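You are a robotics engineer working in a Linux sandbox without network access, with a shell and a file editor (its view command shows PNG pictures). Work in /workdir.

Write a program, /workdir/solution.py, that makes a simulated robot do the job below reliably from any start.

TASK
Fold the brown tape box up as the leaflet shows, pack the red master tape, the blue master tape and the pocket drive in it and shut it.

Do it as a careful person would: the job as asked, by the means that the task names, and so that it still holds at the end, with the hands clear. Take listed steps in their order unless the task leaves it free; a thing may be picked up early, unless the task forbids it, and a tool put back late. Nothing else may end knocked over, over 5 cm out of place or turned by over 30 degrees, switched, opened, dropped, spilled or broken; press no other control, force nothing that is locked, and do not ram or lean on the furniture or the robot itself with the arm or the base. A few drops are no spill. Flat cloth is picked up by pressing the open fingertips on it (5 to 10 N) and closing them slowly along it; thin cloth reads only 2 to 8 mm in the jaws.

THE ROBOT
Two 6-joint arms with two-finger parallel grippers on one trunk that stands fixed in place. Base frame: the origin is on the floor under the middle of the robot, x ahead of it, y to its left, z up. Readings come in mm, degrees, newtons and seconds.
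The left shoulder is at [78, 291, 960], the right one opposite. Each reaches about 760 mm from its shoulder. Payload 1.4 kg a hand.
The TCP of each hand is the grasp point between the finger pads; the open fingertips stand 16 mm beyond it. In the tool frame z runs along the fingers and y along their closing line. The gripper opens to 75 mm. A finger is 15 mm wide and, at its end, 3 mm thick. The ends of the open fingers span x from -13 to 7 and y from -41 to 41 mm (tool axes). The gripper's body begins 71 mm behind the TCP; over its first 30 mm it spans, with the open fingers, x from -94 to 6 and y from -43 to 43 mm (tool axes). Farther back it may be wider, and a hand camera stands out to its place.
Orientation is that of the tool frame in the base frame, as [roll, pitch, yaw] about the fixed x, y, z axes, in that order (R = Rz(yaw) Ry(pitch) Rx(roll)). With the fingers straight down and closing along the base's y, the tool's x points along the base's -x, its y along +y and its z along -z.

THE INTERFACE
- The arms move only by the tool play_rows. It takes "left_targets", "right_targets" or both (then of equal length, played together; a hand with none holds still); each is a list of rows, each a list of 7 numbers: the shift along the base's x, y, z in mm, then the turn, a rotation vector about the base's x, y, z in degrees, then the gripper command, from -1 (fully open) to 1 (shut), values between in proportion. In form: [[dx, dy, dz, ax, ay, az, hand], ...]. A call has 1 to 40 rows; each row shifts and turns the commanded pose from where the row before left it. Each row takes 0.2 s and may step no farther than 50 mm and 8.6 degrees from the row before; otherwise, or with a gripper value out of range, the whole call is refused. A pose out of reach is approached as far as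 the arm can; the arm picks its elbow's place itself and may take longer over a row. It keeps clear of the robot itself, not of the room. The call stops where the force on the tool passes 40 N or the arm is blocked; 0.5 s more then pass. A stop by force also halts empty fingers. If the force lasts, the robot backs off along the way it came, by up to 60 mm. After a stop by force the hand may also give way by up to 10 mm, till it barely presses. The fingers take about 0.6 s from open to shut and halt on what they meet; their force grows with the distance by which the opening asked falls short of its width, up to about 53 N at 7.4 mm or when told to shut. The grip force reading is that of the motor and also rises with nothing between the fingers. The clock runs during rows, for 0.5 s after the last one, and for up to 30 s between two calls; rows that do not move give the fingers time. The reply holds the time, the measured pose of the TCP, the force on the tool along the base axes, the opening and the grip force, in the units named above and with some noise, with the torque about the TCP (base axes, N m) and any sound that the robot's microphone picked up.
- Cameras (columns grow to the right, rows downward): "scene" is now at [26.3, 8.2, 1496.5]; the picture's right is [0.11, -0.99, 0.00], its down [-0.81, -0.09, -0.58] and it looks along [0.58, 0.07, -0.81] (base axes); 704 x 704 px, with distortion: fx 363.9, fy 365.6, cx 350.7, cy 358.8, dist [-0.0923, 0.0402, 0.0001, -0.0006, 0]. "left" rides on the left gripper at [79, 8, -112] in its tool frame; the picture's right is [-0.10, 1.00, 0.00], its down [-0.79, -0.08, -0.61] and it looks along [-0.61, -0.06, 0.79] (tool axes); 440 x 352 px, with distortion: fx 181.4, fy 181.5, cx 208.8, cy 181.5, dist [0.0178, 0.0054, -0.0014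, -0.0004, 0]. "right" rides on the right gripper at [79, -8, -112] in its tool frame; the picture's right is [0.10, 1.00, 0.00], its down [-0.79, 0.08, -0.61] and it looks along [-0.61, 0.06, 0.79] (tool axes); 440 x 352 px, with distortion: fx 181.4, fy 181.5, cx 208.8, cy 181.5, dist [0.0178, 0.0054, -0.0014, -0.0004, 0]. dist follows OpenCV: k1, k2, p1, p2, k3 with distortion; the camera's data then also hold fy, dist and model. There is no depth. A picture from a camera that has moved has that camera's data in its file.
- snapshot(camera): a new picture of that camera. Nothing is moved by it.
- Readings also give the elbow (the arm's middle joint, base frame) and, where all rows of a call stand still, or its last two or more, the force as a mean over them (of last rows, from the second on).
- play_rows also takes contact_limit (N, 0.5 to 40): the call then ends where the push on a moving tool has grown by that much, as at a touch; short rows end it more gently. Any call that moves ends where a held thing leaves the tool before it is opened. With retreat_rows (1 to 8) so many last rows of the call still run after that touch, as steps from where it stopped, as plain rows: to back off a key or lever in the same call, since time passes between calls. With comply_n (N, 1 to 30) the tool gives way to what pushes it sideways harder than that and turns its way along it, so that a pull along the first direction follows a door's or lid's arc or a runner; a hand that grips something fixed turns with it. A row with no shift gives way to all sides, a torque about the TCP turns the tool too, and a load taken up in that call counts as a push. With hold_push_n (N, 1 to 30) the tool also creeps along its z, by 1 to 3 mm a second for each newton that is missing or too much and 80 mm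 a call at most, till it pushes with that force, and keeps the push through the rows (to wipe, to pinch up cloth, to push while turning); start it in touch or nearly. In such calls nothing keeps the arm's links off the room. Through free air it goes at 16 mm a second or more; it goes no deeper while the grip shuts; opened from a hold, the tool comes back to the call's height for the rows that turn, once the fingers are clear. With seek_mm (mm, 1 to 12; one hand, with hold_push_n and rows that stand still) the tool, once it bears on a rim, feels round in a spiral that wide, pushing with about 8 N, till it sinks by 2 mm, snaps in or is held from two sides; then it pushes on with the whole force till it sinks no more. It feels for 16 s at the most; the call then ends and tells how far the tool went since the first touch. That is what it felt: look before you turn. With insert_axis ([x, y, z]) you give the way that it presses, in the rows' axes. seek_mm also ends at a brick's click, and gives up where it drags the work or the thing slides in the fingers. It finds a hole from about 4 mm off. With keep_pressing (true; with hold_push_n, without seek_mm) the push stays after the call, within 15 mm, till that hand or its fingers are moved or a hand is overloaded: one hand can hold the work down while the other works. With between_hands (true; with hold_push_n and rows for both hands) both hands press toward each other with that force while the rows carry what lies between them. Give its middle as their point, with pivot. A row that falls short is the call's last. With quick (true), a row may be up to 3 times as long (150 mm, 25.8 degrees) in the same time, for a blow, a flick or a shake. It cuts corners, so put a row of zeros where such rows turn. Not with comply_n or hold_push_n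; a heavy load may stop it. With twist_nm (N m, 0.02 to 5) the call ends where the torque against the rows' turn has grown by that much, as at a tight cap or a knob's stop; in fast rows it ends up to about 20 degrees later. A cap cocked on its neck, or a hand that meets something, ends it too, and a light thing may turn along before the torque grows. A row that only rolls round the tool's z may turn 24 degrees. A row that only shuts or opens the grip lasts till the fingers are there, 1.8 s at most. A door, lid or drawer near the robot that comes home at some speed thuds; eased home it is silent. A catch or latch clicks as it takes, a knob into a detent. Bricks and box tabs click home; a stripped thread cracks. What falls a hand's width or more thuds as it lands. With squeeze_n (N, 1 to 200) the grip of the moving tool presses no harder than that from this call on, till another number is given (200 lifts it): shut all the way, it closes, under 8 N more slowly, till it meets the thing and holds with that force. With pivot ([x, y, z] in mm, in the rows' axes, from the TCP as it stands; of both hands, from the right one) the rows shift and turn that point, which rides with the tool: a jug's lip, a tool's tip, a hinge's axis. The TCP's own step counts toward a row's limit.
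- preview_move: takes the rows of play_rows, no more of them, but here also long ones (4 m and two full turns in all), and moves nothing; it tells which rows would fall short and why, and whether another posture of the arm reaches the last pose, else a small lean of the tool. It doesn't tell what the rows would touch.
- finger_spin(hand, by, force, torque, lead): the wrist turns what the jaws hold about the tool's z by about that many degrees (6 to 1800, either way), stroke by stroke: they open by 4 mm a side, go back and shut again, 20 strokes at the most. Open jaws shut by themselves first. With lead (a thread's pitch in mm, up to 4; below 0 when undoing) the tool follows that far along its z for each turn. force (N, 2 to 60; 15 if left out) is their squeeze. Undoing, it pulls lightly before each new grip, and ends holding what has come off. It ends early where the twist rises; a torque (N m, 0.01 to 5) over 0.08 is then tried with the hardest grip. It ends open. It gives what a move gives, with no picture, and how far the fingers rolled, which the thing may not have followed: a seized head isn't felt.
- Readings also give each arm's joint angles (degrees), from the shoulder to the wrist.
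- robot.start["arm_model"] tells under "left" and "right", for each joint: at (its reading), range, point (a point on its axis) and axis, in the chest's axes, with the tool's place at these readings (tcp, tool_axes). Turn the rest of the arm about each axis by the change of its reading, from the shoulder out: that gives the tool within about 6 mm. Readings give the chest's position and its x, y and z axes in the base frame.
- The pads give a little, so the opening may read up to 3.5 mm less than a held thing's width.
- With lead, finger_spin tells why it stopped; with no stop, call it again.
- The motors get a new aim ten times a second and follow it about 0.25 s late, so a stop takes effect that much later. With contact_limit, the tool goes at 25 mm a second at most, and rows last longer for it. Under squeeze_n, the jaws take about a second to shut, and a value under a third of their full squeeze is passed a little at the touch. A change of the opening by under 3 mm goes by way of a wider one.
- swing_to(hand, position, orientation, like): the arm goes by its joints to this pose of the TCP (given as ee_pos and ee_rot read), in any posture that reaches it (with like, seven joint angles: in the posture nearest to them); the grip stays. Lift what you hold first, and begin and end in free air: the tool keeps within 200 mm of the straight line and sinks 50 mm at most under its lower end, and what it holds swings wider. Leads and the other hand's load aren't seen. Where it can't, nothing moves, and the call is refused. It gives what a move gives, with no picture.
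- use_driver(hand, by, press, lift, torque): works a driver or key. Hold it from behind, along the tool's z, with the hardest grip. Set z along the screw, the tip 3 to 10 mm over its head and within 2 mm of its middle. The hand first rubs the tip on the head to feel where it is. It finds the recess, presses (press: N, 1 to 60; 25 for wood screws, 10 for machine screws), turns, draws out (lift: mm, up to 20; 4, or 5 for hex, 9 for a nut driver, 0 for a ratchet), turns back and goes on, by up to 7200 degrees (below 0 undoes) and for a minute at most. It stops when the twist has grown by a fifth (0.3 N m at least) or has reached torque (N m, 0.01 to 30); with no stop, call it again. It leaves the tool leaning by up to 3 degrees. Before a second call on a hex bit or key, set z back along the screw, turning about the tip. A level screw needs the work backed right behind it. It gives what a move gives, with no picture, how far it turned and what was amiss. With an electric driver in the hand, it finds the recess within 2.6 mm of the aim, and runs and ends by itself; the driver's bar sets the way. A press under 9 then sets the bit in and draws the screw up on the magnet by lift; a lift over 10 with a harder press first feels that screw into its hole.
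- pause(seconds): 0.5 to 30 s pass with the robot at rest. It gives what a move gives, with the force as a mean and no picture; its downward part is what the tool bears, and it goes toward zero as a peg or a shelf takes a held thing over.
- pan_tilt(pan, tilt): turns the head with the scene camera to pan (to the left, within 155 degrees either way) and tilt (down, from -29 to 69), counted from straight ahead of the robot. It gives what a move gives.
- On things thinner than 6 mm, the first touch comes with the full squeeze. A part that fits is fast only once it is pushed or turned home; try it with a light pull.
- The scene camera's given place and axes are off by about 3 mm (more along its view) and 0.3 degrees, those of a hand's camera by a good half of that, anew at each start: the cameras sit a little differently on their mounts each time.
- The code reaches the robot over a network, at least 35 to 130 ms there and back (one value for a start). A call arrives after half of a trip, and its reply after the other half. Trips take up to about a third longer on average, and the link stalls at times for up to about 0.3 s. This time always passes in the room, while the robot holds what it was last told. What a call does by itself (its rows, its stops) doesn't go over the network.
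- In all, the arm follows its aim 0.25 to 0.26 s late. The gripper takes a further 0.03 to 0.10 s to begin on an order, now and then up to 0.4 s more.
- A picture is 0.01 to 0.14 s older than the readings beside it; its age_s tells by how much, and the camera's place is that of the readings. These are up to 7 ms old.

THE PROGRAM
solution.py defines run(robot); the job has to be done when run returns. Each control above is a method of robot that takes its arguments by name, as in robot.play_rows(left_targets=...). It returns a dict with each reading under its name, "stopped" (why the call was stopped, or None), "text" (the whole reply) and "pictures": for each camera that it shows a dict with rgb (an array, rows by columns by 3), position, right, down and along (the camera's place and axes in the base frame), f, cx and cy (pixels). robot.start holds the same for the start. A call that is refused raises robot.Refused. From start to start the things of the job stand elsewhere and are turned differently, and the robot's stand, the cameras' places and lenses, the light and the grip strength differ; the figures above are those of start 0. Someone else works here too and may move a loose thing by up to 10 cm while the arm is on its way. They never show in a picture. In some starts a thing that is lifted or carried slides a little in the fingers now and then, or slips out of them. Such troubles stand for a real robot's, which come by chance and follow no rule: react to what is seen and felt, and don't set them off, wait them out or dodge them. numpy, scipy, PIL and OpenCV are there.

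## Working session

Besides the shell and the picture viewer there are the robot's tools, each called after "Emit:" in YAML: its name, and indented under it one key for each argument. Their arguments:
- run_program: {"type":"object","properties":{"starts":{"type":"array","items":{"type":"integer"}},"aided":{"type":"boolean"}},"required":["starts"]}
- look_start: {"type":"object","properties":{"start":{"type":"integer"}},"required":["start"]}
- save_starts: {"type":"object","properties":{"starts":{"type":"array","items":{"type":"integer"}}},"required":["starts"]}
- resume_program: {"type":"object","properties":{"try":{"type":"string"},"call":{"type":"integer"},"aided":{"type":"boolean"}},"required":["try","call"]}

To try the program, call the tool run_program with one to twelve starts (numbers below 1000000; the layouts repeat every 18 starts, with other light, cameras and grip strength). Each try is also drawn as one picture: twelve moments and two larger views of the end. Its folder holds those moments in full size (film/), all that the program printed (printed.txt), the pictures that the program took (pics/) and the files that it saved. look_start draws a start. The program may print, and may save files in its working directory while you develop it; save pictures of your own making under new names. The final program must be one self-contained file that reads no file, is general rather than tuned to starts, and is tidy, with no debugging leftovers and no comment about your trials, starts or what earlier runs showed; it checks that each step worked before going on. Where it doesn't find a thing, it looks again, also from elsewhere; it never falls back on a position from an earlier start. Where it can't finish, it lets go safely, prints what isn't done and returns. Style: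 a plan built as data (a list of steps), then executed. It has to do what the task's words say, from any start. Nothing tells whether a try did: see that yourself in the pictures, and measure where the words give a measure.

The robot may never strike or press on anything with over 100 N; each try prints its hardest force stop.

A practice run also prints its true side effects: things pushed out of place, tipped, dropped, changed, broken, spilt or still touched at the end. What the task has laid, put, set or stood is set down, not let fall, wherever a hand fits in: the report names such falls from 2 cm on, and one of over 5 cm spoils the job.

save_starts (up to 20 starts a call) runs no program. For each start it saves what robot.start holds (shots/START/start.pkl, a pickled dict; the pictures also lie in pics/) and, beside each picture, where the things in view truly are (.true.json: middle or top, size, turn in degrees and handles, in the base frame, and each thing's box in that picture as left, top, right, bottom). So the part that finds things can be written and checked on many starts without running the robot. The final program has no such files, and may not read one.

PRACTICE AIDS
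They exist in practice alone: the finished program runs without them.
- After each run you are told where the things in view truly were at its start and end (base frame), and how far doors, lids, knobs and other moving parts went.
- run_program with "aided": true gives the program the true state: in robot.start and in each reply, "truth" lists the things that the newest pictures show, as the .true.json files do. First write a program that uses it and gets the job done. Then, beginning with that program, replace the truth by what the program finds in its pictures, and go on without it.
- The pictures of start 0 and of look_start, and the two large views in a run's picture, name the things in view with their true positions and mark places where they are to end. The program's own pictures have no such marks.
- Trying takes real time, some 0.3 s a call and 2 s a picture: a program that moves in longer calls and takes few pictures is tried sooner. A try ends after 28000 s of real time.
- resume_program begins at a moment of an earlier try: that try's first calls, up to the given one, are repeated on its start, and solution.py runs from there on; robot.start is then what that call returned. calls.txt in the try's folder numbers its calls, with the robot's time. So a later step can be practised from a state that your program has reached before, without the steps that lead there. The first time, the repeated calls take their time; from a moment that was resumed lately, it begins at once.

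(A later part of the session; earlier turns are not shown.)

```bash
cd /workdir; for s in 18 63 71; do echo "--- $s"; sed -n '/===== roll and lock/,/===== fold up the far wing/p' runs/053_start$s/log.txt | grep -v "held thing" | sed 's/ r want/ w/; s/ is / /; s/  */ /g' | cut -c1-150 | head -34; done
```

```text
--- 18
#330 ===== roll and lock the front wall t=678 
#337 lifted l want [-64 -96 58] [-62 -95 57] F [-2 0 0] w2 box(396,123,22)3/9 nFE=90 FW=-0 IW=0 
#338 under w [ -10 -188 12] [ -11 -190 9] F [ 0 -1 0] w0 box(391,128,22)5/10 nFE=87 
#344 square l want [-35 45 1] [-37 48 0] F [-4 0 21] w55 box(392,132,0)5/0 nS=91 FW=6 WT=3 IW=2 
#346 f[0. 0.] w [ -10 -100 73] [ -11 -103 64] F [ 1 -1 -1] w62 box(392,133,0)5/0 nFE=90 FW=87 fFE=89 
#347 f[0. 2.] w [ -10 -100 73] [ -12 -101 64] F [ 0 -3 -1] w62 
#348 f[0. 4.] w [ -10 -100 73] [-11 -98 70] F [ 2 -2 -1] w62 FW=90 
#349 f[0. 0.] w [-10 -91 74] [-12 -94 68] F [-2 -9 4] w61 nFE=105 WT=10 IW=4 fFE=98 
#350 f[0. 1.] w [-10 -83 70] [-11 -96 61] F [-1 -8 7] w60 nFE=110 WT=7 IW=2 fFE=100 
#351 f[1. 2.] w [-10 -83 70] [-11 -96 62] F [-2 -9 7] w59 
#352 f[3. 3.] w [-10 -83 70] [-10 -95 62] F [ 0 -10 6] w59 
#353 f[4. 3.] w [-10 -76 65] [-11 -95 61] F [ 1 -8 10] w55 
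#354 f[5. 4.] w [-10 -76 65] [-11 -94 61] F [ -1 -12 8] w55 
#355 f[7. 4.] w [-10 -76 65] [-11 -93 62] F [ -2 -12 7] w55 nFE=114 
#356 f[8. 4.] w [-10 -68 59] [-10 -94 61] F [ -4 -16 9] w58 box(392,134,0)5/0 nFE=117 WT=11 fFE=102 
#357 f[8. 4.] w [-10 -68 59] [-10 -91 61] F [ -4 -16 8] w53 WT=9 
#358 f[8. 3.] w [-10 -68 59] [-10 -92 61] F [ -1 -14 11] w53 box(392,135,0)5/0 
#359 f[8. 2.] w [-10 -61 51] [-11 -90 61] F [ 0 -16 11] w50 
#360 f[8. 1.] w [-10 -61 51] [-11 -90 60] F [ 2 -15 14] w50 
#361 f[ 8. -1.] w [-10 -61 51] [-10 -90 60] F [ 2 -14 16] w50 
#362 f[0. 0.] w [-10 -99 38] [ -12 -141 41] F [ 3 -9 11] w44 nFE=113 IW=9 fFE=99 
#363 f[ 0. -1.] w [-10 -99 24] [ -12 -136 30] F [ -3 -10 12] w34 WT=15 fS=83 
#364 f[ 0. -2.] w [-10 -99 24] [ -11 -137 28] F [ 1 -9 13] w34 
#365 f[ 0. -3.] w [-10 -99 24] [ -12 -138 26] F [ -3 -11 12] w34 
#366 f[ 0. -4.] w [-10 -99 14] [ -12 -133 23] F [ -2 -10 13] w27 WT=17 
#367 f[ 0. -6.] w [-10 -99 14] [ -12 -134 22] F [ -4 -12 14] w27 
#368 f[ 0. -8.] w [-10 -99 14] [ -12 -135 21] F [ -3 -12 15] w27 
#369 f[ 0. -8.] w [-10 -99 10] [ -11 -129 17] F [ -6 -11 14] w19 WT=19 
#370 f[ 0. -8.] w [-10 -99 10] [ -11 -129 17] F [ -1 -10 14] w19 
#371 f[ 0. -8.] w [-10 -99 10] [ -11 -129 17] F [ -1 -11 14] w19 box(392,136,0)5/0 
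#372 shut w [-10 -99 10] [ -8 -114 13] F [ 1 -3 0] w0 nFE=111 WT=24 IW=12 
#376 shut w [-10 -99 10] [ -8 -116 9] F [-1 -7 -1] w0 box(393,136,0)5/0 nFE=99 WT=30 IW=8 fFE=94 
#380 shut w [-10 -99 10] [ -8 -116 9] F [ 1 -7 0] w0 nFE=100 
#384 shut w [-10 -99 10] [ -9 -116 8] F [-1 -8 0] w0 WT=32 IW=6 
--- 63
#346 ===== roll and lock the front wall t=660 
#353 lifted l want [-64 -96 58] [-63 -94 57] F [ 0 -1 -1] w2 box(398,123,21)12/9 nFE=90 
#354 under w [ -10 -188 12] [ -10 -189 10] F [-1 -1 0] w0 box(386,129,22)16/10 nFE=86 
#358 look l 0.48 0.64 s11 n207 d[ 2.1 -10.7 -0.4] 
#360 square l want [-35 45 1] [-37 49 2] F [-2 0 26] w54 box(386,133,0)16/0 IW=3 FW=7 WT=3 nS=91 
#362 f[0. 0.] w [ -10 -100 73] [ -9 -99 71] F [ 0 -2 3] w62 FW=79 fFE=88 nFE=89 
#363 f[0. 0.] w [-10 -91 74] [-11 -84 68] F [-2 -5 1] w62 FW=91 WT=8 fFE=91 nFE=91 
#364 f[-0. 1.] w [-10 -83 70] [-11 -86 60] F [-3 -5 6] w60 WT=3 
#365 f[0. 2.] w [-10 -83 70] [-12 -86 60] F [-2 -6 5] w60 
#366 f[0. 3.] w [-10 -83 70] [-11 -86 61] F [ 1 -5 4] w60 
#367 f[1. 4.] w [-10 -76 65] [-11 -86 61] F [-2 -6 5] w55 
#368 f[2. 4.] w [-10 -68 59] [-10 -86 56] F [-1 -8 4] w53 nFE=93 
#369 f[3. 5.] w [-10 -68 59] [-10 -85 57] F [-3 -9 4] w54 
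#370 f[4. 5.] w [-10 -68 59] [-10 -84 56] F [-2 -9 4] w53 fFE=96 nFE=100 
#371 f[6. 5.] w [-10 -61 51] [-10 -83 56] F [ -2 -12 4] w52 WT=6 fFE=102 nFE=112 
#372 f[7. 4.] w [-10 -61 51] [-10 -82 57] F [ 0 -12 6] w52 nFE=114 
#373 f[8. 3.] w [-10 -61 51] [-10 -82 56] F [ -5 -16 8] w51 
#374 f[0. 0.] w [-10 -99 38] [ -9 -131 38] F [ 0 -9 9] w44 box(386,134,0)16/0 IW=8 WT=9 fFE=99 nFE=110 
#375 f[ 0. -0.] w [-10 -99 24] [ -9 -127 25] F [ 2 -7 9] w34 WT=13 fS=84 
#376 f[ 0. -1.] w [-10 -99 14] [ -9 -122 22] F [-1 -8 9] w28 nFE=112 
#377 f[ 0. -2.] w [-10 -99 14] [ -9 -122 22] F [ 0 -9 10] w28 
#378 f[ 0. -4.] w [-10 -99 14] [ -9 -123 21] F [ 1 -8 11] w28 
#379 f[ 0. -5.] w [-10 -99 10] [ -8 -118 16] F [ 2 -6 10] w19 WT=15 
#380 f[ 0. -7.] w [-10 -99 10] [ -8 -119 14] F [-1 -9 10] w19 
#381 shut w [-10 -99 10] [ -6 -106 10] F [ 2 -3 1] w0 IW=13 WT=19 nFE=110 
#385 shut w [-10 -99 10] [ -9 -103 11] F [ 0 -4 0] w0 IW=7 WT=27 fFE=92 nFE=91 
#389 shut w [-10 -99 10] [ -9 -104 8] F [-1 -5 0] w0 WT=28 
#393 shut w [-10 -99 10] [ -9 -104 8] F [-1 -5 0] w0 
#398 off w [-10 -94 80] [ -11 -103 75] F [-2 -2 -2] w27 IW=2 FW=83 WT=20 fFE=88 nFE=89 
#403 TROUBLE the inner wall did not lock box(376,168,0)16/0 nS=84
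#411 look l 0.79 0.70 s2 n191 d[-1.5 0.5 -0.4] WT:8/18
#416 look s overview 0.31 0.27 s3 n461 d[-2.7 -0.1 0.2] 
#416 moved box(401,128,1)12/0 
#421 square l want [-35 45 1] [-37 48 3] F [-4 0 23] w53 box(401,128,0)12/0 FW=51 WT=18 fS=85 fFE=86 nS=92 
--- 71
#332 ===== roll and lock the front wall t=677 
#340 moved box(409,123,0)0/0 
#347 lifted l want [-64 -96 58] [-67 -95 57] F [-3 2 -1] w2 box(410,119,17)0/4 nS=76 nFE=89 FW=0 
#348 under w [ -10 -188 12] [ -11 -191 8] F [ 1 -1 0] w0 box(407,123,15)2/6 nS=74 
#354 square l want [-35 45 1] [-42 50 0] F [ 1 1 23] w50 box(408,126,0)2/0 nS=91 nFE=86 IW=2 WT=3 FW=5 
#356 f[0. 0.] w [ -10 -100 73] [ -9 -102 68] F [ 0 -2 1] w62 box(410,128,0)3/0 nFE=89 FW=83 fFE=89 
#357 f[0. 0.] w [-10 -91 74] [-10 -92 66] F [-3 -7 2] w62 nFE=92 WT=6 FW=91 fFE=92 
#358 f[0. 1.] w [-10 -91 74] [-10 -91 67] F [ 1 -7 1] w62 nFE=95 fFE=93 
#359 f[1. 2.] w [-10 -83 70] [-10 -92 61] F [-1 -7 5] w60 box(410,129,0)3/0 nFE=98 fFE=95 
#360 f[1. 3.] w [-10 -83 70] [-10 -91 62] F [ 2 -6 5] w60 
#361 f[2. 4.] w [-10 -83 70] [-10 -91 62] F [ 2 -8 3] w59 
#362 f[3. 5.] w [-10 -76 65] [-10 -91 62] F [-1 -8 5] w55 nFE=102 fFE=97 
#363 f[4. 5.] w [-10 -76 65] [ -9 -90 62] F [ 0 -9 6] w55 nFE=105 
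#364 f[5. 5.] w [-10 -76 65] [-10 -89 62] F [ 3 -9 7] w55 nFE=109 fFE=100 
#365 f[6. 5.] w [-10 -68 59] [-10 -87 63] F [ 0 -11 5] w53 box(410,130,0)3/0 nFE=114 WT=8 fFE=102 
#366 f[8. 5.] w [-10 -68 59] [ -9 -86 63] F [ -1 -13 7] w52 box(410,130,0)4/0 nFE=117 
#367 f[8. 4.] w [-10 -68 59] [-10 -85 62] F [ 2 -12 10] w52 box(410,131,0)4/0 
#368 f[8. 3.] w [-10 -61 51] [ -9 -84 63] F [ -1 -12 10] w51 box(410,132,0)4/0 
#369 f[8. 1.] w [-10 -61 51] [ -9 -84 62] F [ 1 -13 13] w51 
#370 f[ 8. -1.] w [-10 -61 51] [ -9 -84 62] F [ 1 -12 15] w51 
#371 f[0. 0.] w [-10 -99 38] [ -9 -135 39] F [ 0 -8 10] w43 box(410,133,0)4/0 nFE=110 IW=8 WT=9 fFE=99 
#372 f[ 0. -1.] w [-10 -99 24] [ -9 -130 27] F [ -3 -11 11] w34 WT=14 fS=83 
#373 f[ 0. -1.] w [-10 -99 14] [ -9 -125 25] F [ 1 -7 10] w27 nFE=112 
#374 f[ 0. -3.] w [-10 -99 14] [ -9 -125 24] F [ 2 -8 13] w27 
#375 f[ 0. -5.] w [-10 -99 14] [ -9 -128 19] F [-1 -9 12] w27 WT=16 
#376 f[ 0. -6.] w [-10 -99 10] [ -8 -122 16] F [-1 -9 11] w19 
#377 f[ 0. -8.] w [-10 -99 10] [ -9 -122 15] F [-3 -9 13] w19 
#378 f[ 0. -8.] w [-10 -99 10] [ -9 -122 15] F [ 0 -8 13] w19 
#379 shut w [-10 -99 10] [ -6 -107 9] F [ 1 -3 0] w0 nFE=109 IW=13 WT=24 
#383 shut w [-10 -99 10] [ -8 -107 9] F [-1 -4 1] w0 nFE=93 IW=8 WT=28 fFE=92 
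#387 shut w [-10 -99 10] [ -8 -107 10] F [ 0 -4 0] w0 box(410,134,0)4/0 
#391 shut w [-10 -99 10] [ -8 -106 10] F [-1 -5 0] w0 IW=6 
#396 off w [-10 -94 80] [ -8 -105 77] F [-3 -4 0] w26 box(410,135,0)4/0 nFE=89 IW=2 WT=21 FW=82 fFE=88 
#401 TROUBLE the inner wall did not lock box(408,168,1)3/0 nS=80
```

```bash
cd /workdir; for s in 66 68; do echo "--- $s"; sed -n '/===== roll and lock/,/===== fold up the far wing/p' runs/053_start$s/log.txt | grep -v "held thing" | sed 's/ r want/ w/; s/ is / /; s/  */ /g' | cut -c1-150 | head -36; done
```

```text
--- 66
#196 ===== roll and lock the front wall t=402 
#204 moved box(400,122,1)6/0 
#211 lifted l want [-64 -95 58] [-64 -94 56] F [-3 2 0] w2 box(398,119,20)6/9 nFE=90 FW=0 
#212 under w [ -10 -188 12] [ -9 -190 10] F [ 1 0 -2] w0 box(390,125,21)9/10 nFE=87 
#218 square l want [-35 45 1] [-41 50 -1] F [-3 -1 25] w56 box(389,128,0)10/0 FW=6 WT=3 IW=2 nS=92 
#220 f[0. 0.] w [ -10 -100 73] [ -10 -102 63] F [-1 -2 1] w62 nFE=90 FW=89 fFE=89 
#221 f[0. 2.] w [ -10 -100 73] [ -11 -102 64] F [-2 -1 -1] w62 
#222 f[0. 4.] w [ -10 -100 73] [ -10 -100 66] F [-1 -3 -1] w62 FW=90 
#223 f[0. 0.] w [-10 -91 74] [-11 -97 65] F [ -2 -10 4] w62 nFE=104 WT=8 fFE=97 
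#224 f[1. 1.] w [-10 -91 74] [-10 -96 66] F [ 2 -8 1] w62 nFE=109 fFE=99 
#225 f[1. 2.] w [-10 -91 74] [-11 -95 66] F [ -4 -11 2] w62 box(389,129,0)10/0 
#226 f[2. 3.] w [-10 -83 70] [-10 -96 64] F [-1 -8 5] w59 nFE=111 
#227 f[3. 4.] w [-10 -83 70] [-11 -95 65] F [ -2 -11 6] w59 
#228 f[4. 4.] w [-10 -83 70] [-10 -94 65] F [ 0 -11 4] w59 nFE=112 
#229 f[5. 5.] w [-10 -76 65] [-10 -94 63] F [ -1 -10 6] w55 fFE=100 
#230 f[7. 5.] w [-10 -76 65] [-10 -93 64] F [ 1 -11 7] w55 box(389,130,0)10/0 nFE=115 
#231 f[8. 5.] w [-10 -76 65] [ -9 -92 65] F [ 1 -12 8] w55 nFE=117 WT=10 
#232 f[8. 5.] w [-10 -68 59] [-10 -91 63] F [ -2 -14 7] w53 
#233 f[8. 4.] w [-10 -68 59] [ -9 -91 63] F [ 1 -12 8] w53 box(389,131,0)10/0 
#234 f[8. 3.] w [-10 -68 59] [-10 -91 63] F [ 0 -13 8] w53 
#235 f[8. 2.] w [-10 -61 51] [-10 -90 62] F [ -1 -15 10] w51 nFE=118 
#236 f[8. 0.] w [-10 -61 51] [ -9 -90 62] F [ 3 -14 14] w50 
#237 f[ 8. -2.] w [-10 -61 51] [-10 -89 61] F [ 3 -14 16] w51 
#238 f[0. 0.] w [-10 -99 38] [ -10 -140 50] F [ 1 -9 12] w44 nFE=114 IW=8 
#239 f[ 0. -2.] w [-10 -99 38] [ -9 -142 41] F [ 2 -8 12] w44 IW=9 fFE=98 
#240 f[ 0. -3.] w [-10 -99 24] [ -10 -138 27] F [ 2 -8 12] w34 WT=15 fS=82 
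#241 f[ 0. -4.] w [-10 -99 14] [ -8 -132 24] F [ -1 -10 13] w27 box(389,132,0)10/0 
#242 f[ 0. -6.] w [-10 -99 14] [ -9 -133 23] F [ -3 -11 15] w27 WT=17 
#243 f[ 0. -8.] w [-10 -99 14] [ -8 -135 20] F [ 1 -8 15] w27 IW=7 
#244 f[ 0. -8.] w [-10 -99 10] [ -7 -130 15] F [ 0 -10 12] w19 WT=19 
#245 f[ 0. -8.] w [-10 -99 10] [ -7 -130 15] F [ 0 -10 13] w19 
#246 f[ 0. -8.] w [-10 -99 10] [ -7 -130 15] F [-1 -9 12] w19 
#247 shut w [-10 -99 10] [ -5 -115 10] F [ 4 -5 0] w0 nFE=112 WT=24 IW=12 
#251 shut w [-10 -99 10] [ -5 -113 11] F [-1 -7 0] w0 box(390,133,0)10/0 nFE=103 WT=29 IW=7 fFE=95 
#255 shut w [-10 -99 10] [ -5 -113 11] F [ 0 -6 1] w0 box(390,133,0)11/0 
#259 shut w [-10 -99 10] [ -2 -112 10] F [-1 -7 2] w0 box(391,135,0)11/0 
--- 68
#180 ===== roll and lock the front wall t=370 
#188 moved box(402,123,1)6/0 
#195 lifted l want [-64 -95 58] [-65 -96 57] F [-2 1 -1] w2 box(403,120,19)6/9 nFE=89 
#196 under w [ -10 -188 12] [ -10 -191 9] F [ 2 -1 -1] w0 box(395,126,20)9/9 nFE=86 
#202 square l want [-35 45 1] [-43 50 1] F [-1 0 24] w56 box(394,129,0)10/0 nS=91 FW=6 WT=3 IW=3 
#204 f[0. 0.] w [ -10 -100 73] [ -11 -101 65] F [-1 -3 1] w62 box(395,130,0)10/0 FW=88 nFE=90 fS=84 fFE=89 
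#205 f[0. 2.] w [ -10 -100 73] [ -11 -100 66] F [-1 -3 0] w62 
#206 f[0. 3.] w [ -10 -100 73] [-11 -98 68] F [ 0 -3 0] w62 FW=90 
#207 f[0. 0.] w [-10 -91 74] [-11 -93 67] F [ -4 -10 4] w61 nFE=104 WT=11 IW=5 fFE=97 
#208 f[0. 1.] w [-10 -83 70] [-11 -96 60] F [ 0 -7 6] w60 nFE=109 WT=6 IW=1 fFE=99 
#209 f[1. 2.] w [-10 -83 70] [-11 -95 60] F [ 0 -9 5] w60 
#210 f[3. 3.] w [-10 -83 70] [-11 -95 60] F [ -2 -10 3] w60 
#211 f[4. 4.] w [-10 -76 65] [-10 -95 60] F [ -3 -10 6] w55 box(395,131,0)10/0 
#212 f[5. 5.] w [-10 -76 65] [-10 -94 60] F [ -4 -11 6] w55 box(394,131,0)10/0 nFE=110 
#213 f[7. 5.] w [-10 -76 65] [-10 -93 60] F [ -1 -12 5] w55 nFE=112 
#214 f[8. 6.] w [-10 -68 59] [ -8 -88 61] F [ -1 -13 4] w53 box(394,134,0)10/0 nFE=116 WT=9 fFE=102 
#215 f[8. 5.] w [-10 -68 59] [ -8 -88 61] F [ 2 -12 5] w53 box(394,135,0)10/0 
#216 f[8. 5.] w [-10 -68 59] [ -9 -87 60] F [ -2 -15 5] w53 
#217 f[8. 5.] w [-10 -61 51] [ -8 -84 60] F [ -2 -16 7] w51 box(394,138,0)11/0 
#218 f[8. 3.] w [-10 -61 51] [ -8 -83 60] F [ -2 -16 10] w51 
#219 f[8. 2.] w [-10 -61 51] [ -9 -83 59] F [ 3 -14 11] w51 
#220 f[0. 0.] w [-10 -99 38] [ -10 -134 40] F [ 4 -7 11] w43 box(394,139,0)11/0 nFE=110 IW=8 fFE=98 
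#221 f[ 0. -1.] w [-10 -99 24] [ -11 -130 27] F [ 3 -7 10] w34 WT=14 
#222 f[ 0. -1.] w [-10 -99 14] [ -12 -126 22] F [ -4 -11 9] w27 
#223 f[ 0. -3.] w [-10 -99 14] [ -12 -126 21] F [ 2 -7 11] w27 
#224 f[ 0. -4.] w [-10 -99 14] [ -12 -126 21] F [ 0 -8 11] w27 
#225 f[ 0. -6.] w [-10 -99 10] [ -11 -122 17] F [ 1 -8 10] w19 box(393,139,0)11/0 WT=15 
#226 f[ 0. -7.] w [-10 -99 10] [ -12 -123 14] F [-1 -9 11] w19 
#227 shut w [-10 -99 10] [ -9 -108 9] F [ 2 -2 2] w0 box(394,139,0)11/0 WT=23 IW=12 
#231 shut w [-10 -99 10] [ -8 -107 10] F [-1 -6 0] w0 nFE=94 WT=27 IW=7 fFE=93 
#235 shut w [-10 -99 10] [ -9 -108 8] F [ 0 -6 0] w0 box(393,139,0)11/0 WT=29 
#239 shut w [-10 -99 10] [ -8 -108 9] F [-2 -6 0] w0 
#244 off w [-10 -94 80] [ -9 -104 78] F [ 0 -1 0] w26 box(393,140,0)11/0 FW=84 nFE=89 WT=20 IW=2 fFE=88 
#249 TROUBLE the inner wall did not lock box(390,176,1)10/0 nS=76 fS=82
#257 look l 0.84 0.79 s1 n194 d[-5.5 2.8 -0.2] WT:30/18
#262 moved box(403,126,1)6/0 
```

```bash
cd /workdir; for s in 18 63 71 66 68; do echo "--- $s"; sed -n '/===== roll and lock/,/===== fold up the far wing/p' runs/053_start$s/log.txt | sed -n '/TROUBLE/,$p' | grep -v "held thing\|look\|moved" | sed 's/ r want/ w/; s/ is / /; s/  */ /g; s/box([^ ]* //; s/\[ /[/g; s/w \[-10 /w[/; s/\] \[-[0-9]* /][/; s/[nf]FE=[0-9]* //g; s/[nf]S=[0-9]* //g' | awk 'NF>0' | grep -E "WT|IW|FW|TROU|click|top" | cut -c1-110 | head -42; done
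```

```text
--- 18
#394 TROUBLE the inner wall did not lock nS=80
#412 square l want [-35 45 1][47 0] F [-3 0 26] w55 FW=51 
#418 f[0. 0.] w[-92 72][-94 67] F [2 -1 3] w62 FW=90 WT=26 
#419 f[0. 0.] w[-83 70][-92 63] F [0 -7 8] w59 WT=36 
#420 f[1. 1.] w[-76 65][-93 61] F [-2 -6 11] w55 IW=3 
#421 f[2. 1.] w[-76 65][-92 61] F [-1 -8 10] w55 WT=38 
#422 f[4. 1.] w[-76 65][-90 62] F [-1 -9 12] w55 WT=41 
#423 f[5. 1.] w[-68 59][-89 61] F [0 -10 10] w54 WT=52 
#424 f[6. 0.] w[-68 59][-87 60] F [-1 -12 11] w54 WT=60 
#425 f[8. -0.] w[-68 59][-86 59] F [-1 -13 12] w54 WT=66 
#428 f[8. -4.] w[-61 51][-85 58] F [1 -11 17] w51 WT=68 
#430 f[0. -3.] w[-99 38][-131 55] F [2 -8 17] w44 WT=70 
#432 f[0. -8.] w[-99 24][-123 53] F [0 -9 26] w34 WT=73 
#434 f[0. -8.] w[-99 24][-123 53] F [1 -8 25] w34 WT=75 
#435 f[0. -8.] w[-99 14][-116 54] F [-2 -8 26] w27 WT=77 
#437 f[0. -8.] w[-99 14][-116 54] F [0 -9 25] w27 WT=79 
#438 f[0. -8.] w[-99 10][-108 53] F [-1 -6 24] w20 WT=82 
#439 f[0. -8.] w[-99 10][-108 52] F [0 -6 24] w20 WT=88 
#441 shut w[-99 10][-94 55] F [1 -4 15] w0 WT=86 IW=1 
#445 shut w[-99 10][-94 54] F [2 -2 14] w0 WT=96 
#449 shut w[-99 10][-69 12] F [-1 1 -1] w0 FW=88 IW=50 
#453 shut w[-99 10][-69 12] F [-2 1 0] w0 WT=94 IW=53 
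#458 off w[-94 80][-89 80] F [-1 -1 -1] w26 FW=53 WT=57 IW=35 
#463 TROUBLE the inner wall did not lock nS=80
#478 f[0. 0.] w[-115 36][-100 46] F [-5 -4 -2] w59 FW=88 WT=49 
#480 f[-2. -3.] w[-115 36][-104 44] F [0 -1 0] w58 FW=85 
#481 f[-3. -4.] w[-107 39][-105 37] F [-2 -3 1] w58 FW=82 WT=57 
#482 f[-3. -4.] w[-99 40][-99 35] F [-3 -5 1] w58 FW=90 WT=59 
#483 f[0. 0.] w[-99 38][-101 19] F [-4 -4 2] w44 FW=87 WT=82 IW=52 
#486 f[0. 7.] w[-99 24][-100 22] F [-5 -4 0] w34 WT=87 IW=57 
#487 f[0. 8.] w[-99 14][-99 23] F [-2 -3 0] w27 FW=89 WT=92 IW=61 
#488 f[0. 7.] w[-99 14][-99 24] F [4 0 2] w26 WT=94 IW=59 
#489 f[0. 5.] w[-99 14][-98 22] F [2 -1 2] w31 IW=54 
#490 f[0. 4.] w[-99 10][-98 21] F [-3 -5 2] w22 IW=66 
#493 shut w[-99 10][-99 22] F [3 -1 5] w8 WT=71 IW=110 
#497 shut w[-99 10][-98 21] F [-2 -3 2] w9 WT=81 IW=99 ['heard: click, click']
--- 63
#403 TROUBLE the inner wall did not lock nS=84
#421 square l want [-35 45 1][48 3] F [-4 0 23] w53 FW=51 WT=18 
#427 f[0. 0.] w[-94 73][-92 73] F [-2 -1 3] w62 IW=4 FW=90 WT=27 
#428 f[0. 0.] w[-91 74][-84 70] F [-2 -7 3] w61 IW=8 WT=41 
#429 f[-0. 0.] w[-83 70][-82 64] F [0 -3 6] w60 WT=58 
#430 f[-0. 1.] w[-76 65][-81 59] F [-2 -2 8] w56 WT=72 
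#431 f[0. 1.] w[-68 59][-79 57] F [-1 -3 6] w54 WT=80 
#432 f[1. 1.] w[-61 51][-76 55] F [-1 -4 6] w51 WT=85 
#433 f[2. 1.] w[-61 51][-75 54] F [1 -4 9] w51 IW=10 
#434 f[3. -0.] w[-61 51][-61 50] F [-1 -2 6] w52 WT=90 
#435 f[0. 0.] w[-99 38][-101 28] F [0 -1 4] w44 IW=22 WT=98 
#440 f[0. 3.] w[-99 24][-101 26] F [0 -3 6] w35 IW=36 
#442 f[0. 3.] w[-99 14][-101 23] F [3 -3 7] w26 IW=53 
#443 f[0. 1.] w[-99 14][-101 15] F [1 -3 5] w28 IW=57 
#444 f[0. 1.] w[-99 10][-100 15] F [-4 -6 3] w23 IW=68 WT=92 
#445 shut w[-99 10][-100 17] F [3 -1 3] w8 IW=110 WT=70 
#449 shut w[-99 10][-100 15] F [-3 -5 2] w9 IW=100 WT=80 ['heard: click, click']
--- 71
#401 TROUBLE the inner wall did not lock nS=80
#419 square l want [-35 45 1][48 1] F [1 -1 22] w53 WT=18 FW=51 
#425 f[0. 0.] w[-93 73][-95 66] F [-2 -2 2] w62 WT=21 FW=88 
#428 f[0. 0.] w[-91 74][-89 66] F [-2 -7 2] w62 WT=28 FW=91 
#429 f[0. 1.] w[-83 70][-89 64] F [-2 -6 8] w60 WT=33 
#433 f[4. 1.] w[-68 59][-86 63] F [0 -10 12] w53 WT=40 
#434 f[5. 0.] w[-68 59][-84 62] F [-2 -11 11] w53 WT=48 
#435 f[7. -1.] w[-68 59][-82 61] F [1 -10 11] w53 WT=59 
#436 f[8. -1.] w[-61 51][-80 60] F [-1 -14 13] w51 WT=69 
#439 f[0. 0.] w[-99 38][-127 55] F [-1 -8 14] w43 WT=71 
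#441 f[0. -6.] w[-99 38][-127 55] F [1 -7 21] w43 WT=73 
#442 f[0. -8.] w[-99 24][-118 54] F [-1 -8 25] w34 WT=75 
#444 f[0. -8.] w[-99 24][-118 53] F [-1 -8 26] w34 WT=77 
#445 f[0. -8.] w[-99 14][-111 55] F [-2 -7 25] w27 WT=79 
#447 f[0. -8.] w[-99 14][-111 54] F [-1 -8 24] w27 WT=81 
#448 f[0. -8.] w[-99 10][-104 53] F [-1 -6 24] w20 WT=92 
#451 shut w[-99 10][-91 56] F [-1 -4 12] w0 IW=1 WT=88 
#463 shut w[-99 10][-91 55] F [-1 -4 14] w0 WT=90 
#468 off w[-94 80][-97 84] F [-4 -4 0] w26 IW=2 WT=65 FW=69 
#473 TROUBLE the inner wall did not lock nS=80
#483 square l want [-35 45 1][47 1] F [-2 -2 23] w53 WT=56 FW=52 
#489 f[0. 0.] w[-80 64][-86 63] F [-1 -1 5] w62 IW=6 WT=89 FW=70 
#490 f[0. 0.] w[-76 65][-80 56] F [1 -1 8] w57 IW=8 WT=96 FW=73 
#492 f[1. 1.] w[-61 51][-75 56] F [-1 -5 9] w52 FW=76 
#493 f[2. -0.] w[-61 51][-72 56] F [1 -4 11] w52 IW=10 WT=95 FW=78 
#495 f[0. 0.] w[-99 38][-112 49] F [-1 -4 11] w44 FW=82 
#498 f[0. -6.] w[-99 24][-103 48] F [-3 -8 21] w37 WT=93 
#499 f[0. -8.] w[-99 24][-103 48] F [-2 -7 23] w37 IW=11 
#501 f[0. -8.] w[-99 14][-99 48] F [-3 -9 23] w36 IW=15 WT=89 
#502 f[0. -8.] w[-99 14][-99 48] F [-2 -9 23] w35 IW=18 WT=88 
#503 f[0. -8.] w[-99 14][-98 49] F [-4 -8 23] w34 IW=20 WT=86 FW=84 
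#504 f[0. -8.] w[-99 10][-95 49] F [-2 -9 22] w33 IW=26 WT=81 
#505 f[0. -8.] w[-99 10][-95 48] F [-2 -6 23] w25 IW=73 WT=45 FW=90 
#506 f[0. -8.] w[-99 10][-95 48] F [-3 -4 22] w24 IW=76 WT=43 
#507 shut w[-99 10][-95 40] F [1 -3 8] w12 IW=92 WT=76 
#511 shut w[-99 10][-95 37] F [-3 -5 8] w11 IW=100 WT=71 
#515 shut w[-99 10][-96 36] F [-1 -3 8] w9 IW=111 WT=69 
#519 shut w[-99 10][-97 33] F [-3 -4 6] w9 IW=98 WT=82 ['heard: click, click']
--- 66
#269 TROUBLE the inner wall did not lock nS=85
#287 square l want [-35 45 1][48 1] F [-2 1 23] w55 FW=51 
#293 f[0. 0.] w[-93 73][-95 69] F [-1 -1 2] w62 FW=90 WT=23 
#294 f[0. 0.] w[-91 74][-90 68] F [-1 -7 3] w61 WT=33 IW=4 
#295 f[0. 1.] w[-83 70][-90 66] F [-1 -7 8] w60 WT=36 
#297 f[2. 1.] w[-76 65][-90 64] F [1 -7 11] w56 WT=38 
#298 f[3. 0.] w[-76 65][-89 63] F [0 -7 10] w56 WT=42 
#299 f[4. 0.] w[-68 59][-86 61] F [-4 -11 11] w53 WT=56 IW=6 
#300 f[6. -0.] w[-68 59][-85 60] F [-3 -10 11] w53 WT=57 
#301 f[7. -1.] w[-68 59][-83 61] F [1 -11 13] w53 WT=62 
#303 f[8. -3.] w[-61 51][-82 59] F [-1 -12 15] w51 WT=64 
#305 f[0. 0.] w[-99 38][-129 56] F [0 -8 14] w43 WT=68 
#307 f[0. -6.] w[-99 38][-129 54] F [2 -7 20] w44 WT=70 
#308 f[0. -8.] w[-99 24][-121 53] F [-1 -8 25] w35 WT=73 
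#309 f[0. -8.] w[-99 24][-121 53] F [-1 -7 25] w35 WT=75 
#310 f[0. -8.] w[-99 24][-121 52] F [0 -7 24] w35 WT=77 
#311 f[0. -8.] w[-99 14][-114 51] F [-2 -7 24] w28 WT=92 IW=3 
#313 f[0. -8.] w[-99 14][-114 51] F [-1 -6 23] w28 WT=94 
#314 f[0. -8.] w[-99 10][-106 51] F [-1 -5 23] w20 WT=96 
#317 shut w[-99 10][-94 55] F [2 -2 14] w0 WT=88 IW=0 
#321 shut w[-99 10][-92 53] F [-2 -4 12] w0 WT=97 IW=3 
#329 shut w[-99 10][-88 52] F [-1 -3 12] w0 IW=6 
#334 off w[-95 80][-90 97] F [-3 -2 1] w26 FW=55 WT=61 IW=1 
#339 TROUBLE the inner wall did not lock nS=85
#349 square l want [-35 45 1][48 2] F [-1 0 24] w56 FW=50 WT=58 
#355 f[0. 0.] w[-80 64][-85 63] F [-2 0 5] w63 FW=71 WT=87 IW=6 
#356 f[0. 0.] w[-76 65][-81 56] F [-2 -3 9] w56 WT=97 IW=7 
#357 f[0. 1.] w[-68 59][-79 55] F [-1 -3 7] w54 FW=74 
#358 f[1. 1.] w[-61 51][-74 55] F [-1 -6 8] w52 WT=96 IW=9 
#359 f[2. 0.] w[-61 51][-73 55] F [-1 -5 9] w52 FW=76 
#361 f[0. 0.] w[-99 38][-115 49] F [-2 -6 11] w44 FW=78 WT=93 IW=12 
#364 f[0. -6.] w[-99 24][-105 46] F [-2 -7 21] w36 FW=81 WT=92 IW=15 
#367 f[0. -8.] w[-99 14][-102 47] F [-1 -7 23] w33 WT=88 IW=20 
#370 f[0. -8.] w[-99 10][-98 47] F [0 -7 22] w29 FW=83 WT=77 IW=34 
#371 f[0. -8.] w[-99 10][-97 47] F [-1 -4 22] w24 FW=88 WT=45 IW=76 
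#373 shut w[-99 10][-96 50] F [1 -3 12] w9 FW=91 WT=17 IW=139 
#377 shut w[-99 10][-96 45] F [-2 -5 10] w8 WT=57 IW=121 
#381 shut w[-99 10][-94 41] F [-2 -3 10] w8 WT=60 IW=119 
#390 off w[-94 80][-92 80] F [1 1 -1] w26 FW=53 WT=42 IW=74 
#395 TROUBLE the inner wall did not lock nS=85
--- 68
#249 TROUBLE the inner wall did not lock fS=82
#267 square l want [-35 45 1][47 0] F [-2 -1 23] w53 FW=51 
#273 f[0. 0.] w[-91 72][-94 67] F [0 -1 2] w62 FW=90 WT=22 
#274 f[0. 0.] w[-83 70][-92 63] F [0 -6 8] w60 WT=31 
#275 f[1. 1.] w[-83 70][-91 63] F [0 -8 7] w59 WT=32 
#278 f[4. 2.] w[-76 65][-90 62] F [-1 -9 8] w55 WT=34 
#279 f[5. 2.] w[-68 59][-87 61] F [-1 -11 9] w53 WT=39 IW=3 
#280 f[7. 1.] w[-68 59][-86 61] F [-1 -12 9] w53 FW=91 WT=42 
#281 f[8. 1.] w[-68 59][-84 60] F [1 -12 10] w53 WT=49 
#282 f[8. 0.] w[-61 51][-82 57] F [0 -13 11] w51 WT=69 
#286 f[0. -3.] w[-99 38][-129 52] F [2 -6 17] w43 WT=71 
#288 f[0. -8.] w[-99 24][-121 51] F [2 -6 26] w34 WT=74 
#290 f[0. -8.] w[-99 24][-120 51] F [1 -6 24] w34 WT=76 
#291 f[0. -8.] w[-99 14][-113 51] F [0 -7 24] w27 WT=81 
#292 f[0. -8.] w[-99 14][-113 50] F [0 -6 24] w27 WT=86 
#294 f[0. -8.] w[-99 10][-105 50] F [0 -7 22] w20 WT=94 IW=1 
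#297 shut w[-99 10][-95 54] F [1 -2 14] w0 WT=84 
#301 shut w[-99 10][-95 53] F [-1 -5 13] w0 WT=82 
#305 shut w[-99 10][-94 53] F [-1 -5 13] w0 WT=85 
#314 TROUBLE a move was stopped: stopped in row 4 (right hand): the force on the tool passed its limit at 40 N
#324 square l want [-35 45 1][46 3] F [-1 0 25] w54 FW=52 WT=54 IW=2 
#329 f[0. 0.] w[-115 36][-99 51] F [0 -1 0] w58 FW=88 WT=39 IW=-1 
#331 f[-2. -4.] w[-115 36][-102 49] F [3 -1 5] w58 FW=84 WT=44 
#332 f[-3. -6.] w[-107 39][-103 46] F [-3 -3 5] w59 WT=55 IW=1 
#333 f[-3. -8.] w[-107 39][-104 45] F [1 -2 7] w59 FW=82 WT=57 
#334 f[-4. -8.] w[-107 39][-106 43] F [-1 -5 8] w59 FW=78 WT=63 
#336 f[-4. -8.] w[-99 40][-105 14] F [-3 -2 0] w58 FW=66 WT=54 
#337 f[-3. -4.] w[-99 40][-102 18] F [-3 -4 -3] w58 FW=70 
#339 f[0. 0.] w[-99 38][-106 16] F [0 -2 1] w44 FW=74 
#341 f[0. 6.] w[-99 38][-105 20] F [4 1 -1] w44 FW=76 
#342 f[0. 8.] w[-99 24][-101 23] F [-4 -4 0] w35 FW=83 WT=45 
#344 f[0. 8.] w[-99 14][-98 28] F [0 -3 2] w28 FW=86 WT=35 IW=-2 
#346 f[0. 4.] w[-99 14][-98 24] F [-2 -4 5] w28 WT=37 
#348 f[0. 3.] w[-99 10][-101 29] F [-4 -6 6] w20 FW=81 WT=35 
#351 shut w[-99 10][-98 31] F [-1 -3 7] w3 FW=90 WT=10 IW=-6 
#355 shut w[-99 10][-98 30] F [-7 -6 6] w2 WT=7 IW=-2 
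#368 off w[-95 80][-95 73] F [-3 -2 -2] w26 FW=71 WT=28 IW=-0 
#375 TROUBLE the inner wall did not lock nS=76
```

```bash
cd /workdir; sed -n '/===== fold up the far wing/,$p' runs/053_start18/log.txt | grep -v "held thing" | sed 's/  */ /g' | cut -c1-170 | head -60; echo; sed -n '/===== put the/,$p' runs/053_start20/log.txt | sed 's/  */ /g' | cut -c1-170
```

```text
#504 ===== fold up the far wing t=943 box(405,130,0)0/0 
#509 look l far wing -2 0.91 0.84 s1 n117 d[-2.6 1.9 0.4] IW:71/98
#513 lift from 0 tilt 53: w 64>11 (0, 0, 0) box(405,129,1)0/0 
#523 lift from 0 tilt 53: w 63>12 (0, 0, 0) box(405,127,1)0/0 
#533 (the arm was blocked (hand on)
#533 lift from 0 tilt 53: w 62>12 (1, 0, 0) box(406,127,1)0/0 
#544 (the arm was blocked (hand on)
#544 lift from 1 tilt 53: w 62>13 (0, 0, 0) box(407,127,1)0/0 
#555 (the arm was blocked (hand on)
#555 lift from 1 tilt 53: w 63>12 (0, 0, 0) box(407,126,1)0/0 
#566 (the arm was blocked (hand on)
#566 lift from 1 tilt 53: w 61>13 (0, 0, 0) box(409,126,1)-1/0 
#577 (the arm was blocked (hand on)
#577 lift from 2 tilt 53: w 63>12 (-1, 0, 0) box(409,125,1)0/0 
#588 lift from 1 tilt 53: w 63>12 (-1, 0, 0) box(408,125,1)0/0 fW=4
#598 (the arm was blocked (hand on)
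#598 lift from 7 tilt 53: w 63>14 (0, 0, 0) box(407,124,1)0/0 fW=13
#609 (the arm was blocked (hand on)
#609 lift from 13 tilt 53: w 60>14 (1, 0, 0) box(402,120,1)3/0 
#625 (the arm was blocked (hand on)
#625 lift from 13 tilt 53: w 62>15 (1, 0, 0) box(396,117,1)5/0 
#641 (the arm was blocked (hand on)
#641 lift from 13 tilt 53: w 65>15 (1, 0, 0) box(390,113,1)8/0 fW=15
#657 lift from 14 tilt 53: w 62>13 (-1, 0, 0) box(382,109,1)11/0 
#672 lift from 15 tilt 53: w 64>14 (2, 0, 0) box(374,103,1)14/0 
#681 look s 0.90 0.92 s0 n398 d[-3. -0.2 -0.1] WT:10/81
#687 lift from 16 tilt 53: w 64>14 (2, 0, 0) box(366,97,1)16/0 
#693 look l far wing 16 0.71 0.37 s0 n149 d[-4.3 -0.2 0.6] 
#702 lift from 16 tilt 53: w 63>14 (0, 0, 0) box(356,89,1)19/0 fW=17
#708 look l far wing 16 0.94 0.46 s0 n134 d[-3.7 0.1 0.5] 
#717 lift from 16 tilt 31: w 62>16 (0, 0, 0) box(347,82,1)22/0 
#722 look r far wing 23 0.69 0.52 s9 n249 d[-1.5 1.8 -0.2] fW:23/17
#727 moved box(390,21,1)9/0 
#736 lift from 17 tilt 53: w 63>14 (1, 0, 0) box(378,16,1)11/0 
#742 look l far wing 16 0.84 0.48 s1 n149 d[-3.9 -0.3 0.5] 
#751 lift from 16 tilt 53: w 63>15 (-1, 0, 0) box(366,9,1)14/0 
#757 look l far wing 17 0.84 0.46 s0 n134 d[-4.1 0.3 -0. ] 
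#766 lift from 17 tilt 53: w 62>14 (0, 0, 0) box(350,2,1)16/0 fW=20
#772 look l far wing 18 0.81 0.44 s1 n139 d[-4.4 0.8 0.4] 
#782 lift from 18 tilt 53: w 68>38 (1, 0, 0) box(335,-6,0)18/0 fW=59
#798 lift from 29 tilt 53: w 61>14 (1, 0, 0) box(330,-8,3)19/5 fW=128
#808 over from 73 tilt 35 w 20/19 (-3, 0, 0) [2. 0. 1.] box(256,246,-647)-79/90 
#812 look s FAILED far wing 73 0.10 0.11 s0 n378 d[ 69.3 -253.8 98.1] 
#812 look s FAILED far wing 73 0.22 0.08 s0 n251 d[0. 0. 0.] 
#812 TROUBLE the box is not to be seen by the scene camera 
#817 look s FAILED overview 0.44 0.22 s5 n468 d[0. 0. 0.] 
#817 look s FAILED overview 0.43 0.22 s3 n460 d[0. 0. 0.] 
#817 look s FAILED overview 0.38 0.22 s2 n442 d[0. 0. 0.] 
#817 TROUBLE the box is not to be seen by the scene camera 
#822 look s FAILED overview 0.40 0.22 s2 n449 d[0. 0. 0.] 
#822 look s FAILED overview 0.38 0.22 s2 n443 d[0. 0. 0.] 
#822 look s FAILED overview 0.39 0.22 s2 n445 d[0. 0. 0.] 
#822 TROUBLE the box is not to be seen by the scene camera 
#824 END 
#824 wall 1087 sim 1491.4

#16 ===== put the things aside t=25 
#19 item r blue tape 0.73 [ 433. -197. 90.] [-4.5 0.5 1. ]
#22 grasp r want [ -75 -207 6] is [ -76 -208 5] F [ 0 -1 0] w57 
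#25 put r want [-217 -186 6] is [-218 -185 6] F [-1 0 3] w57 
#32 item r pocket drive 0.51 [ 604. -191. 33.] [-4.7 -5.7 0. ]
#33 drag pocket drive [ 604. -191. 33.] [-108. 62. 0.]
#34 slid r want [ 503 -132 16] is [ 488 -131 14] F [ 4 -2 14] w0 box(356,58,1)30/0 
#39 item s pocket drive 0.42 [ 487. -126. 42.] [-5.9 4.2 10. ]
#39 dragged pocket drive [ 487. -126. 42.]
#42 item r pocket drive 0.47 [ 478. -146. 121.] [-15.4 -16.3 89. ]
#45 item r pocket drive 0.61 [ 488. -132. 33.] [-4.9 -2.2 1. ]
#48 grasp r want [ 20 -235 6] is [ 21 -235 3] F [ 1 -1 1] w49 box(351,64,1)31/0 
#51 put r want [ -71 -295 6] is [ -71 -296 4] F [1 0 3] w49 
#55 ===== fold up the far side t=118 
#64 lift from 0 tilt 53: w 68>9 (0, 0, 0) box(356,66,0)31/0 
#70 look l far side 4 0.70 0.87 s0 n95 d[-3.5 1.8 -0. ] fS:4/0
#74 lift from 4 tilt 53: w 70>10 (0, 0, 0) box(358,66,0)31/0 
#80 look l far side 0 0.68 0.84 s0 n94 d[-3. 1.7 -0. ] fS:8/0
#84 lift from 0 tilt 53: w 68>12 (0, 0, 0) box(364,68,0)31/0 fS=2
#94 lift from 4 tilt 53: w 70>10 (0, 0, 0) box(363,67,0)31/0 fS=16
#100 look l far side 16 0.68 0.86 s0 n95 d[-3.2 1. -0. ] fS:9/16
#105 lift from 16 tilt 53: w 67>46 (-1, 0, 0) box(356,62,0)30/0 fS=69
#116 lift from 35 tilt 53: w 60>12 (0, 0, 0) box(357,62,0)30/0 fBE=-4 fS=137 fFE=-4
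#122 look l far side 76 0.80 0.56 s0 n134 d[-3.2 1.2 -0. ] 
#126 over from 76 tilt 48 w 23/23 (0, 0, 0) [ 1. 1. 19.] box(356,62,0)30/0 fBE=-39 fS=149 fFE=-39
#130 look s far side 87 0.88 0.94 s1 n142 d[-3.2 1.6 0. ] fBE:-0/-16 fFE:-0/-16
#132 ===== fold up the near side t=263 fBE=-16 fS=87 fFE=-16
#135 look s FAILED near side 0 0.74 0.78 s2 n152 d[-3.1 1.9 -0.1] 
#135 look s FAILED near side 0 0.74 0.78 s2 n152 d[-3.1 1.9 -0.1] 
#135 TROUBLE the box is not to be seen by the scene camera 
#143 look s FAILED near side 1 0.88 0.94 s0 n246 d[-3.6 1.7 -0.1] 
#143 look s FAILED near side 1 0.88 0.94 s0 n246 d[-3.6 1.7 -0.1] 
#143 TROUBLE the box is not to be seen by the scene camera 
#151 look s FAILED near side 2 0.88 0.94 s0 n245 d[-3.7 1.6 -0.1] 
#151 look s FAILED near side 2 0.88 0.94 s0 n245 d[-3.7 1.6 -0.1] 
#151 TROUBLE the box is not to be seen by the scene camera 
#153 END 
#153 wall 209 sim 291.7
```

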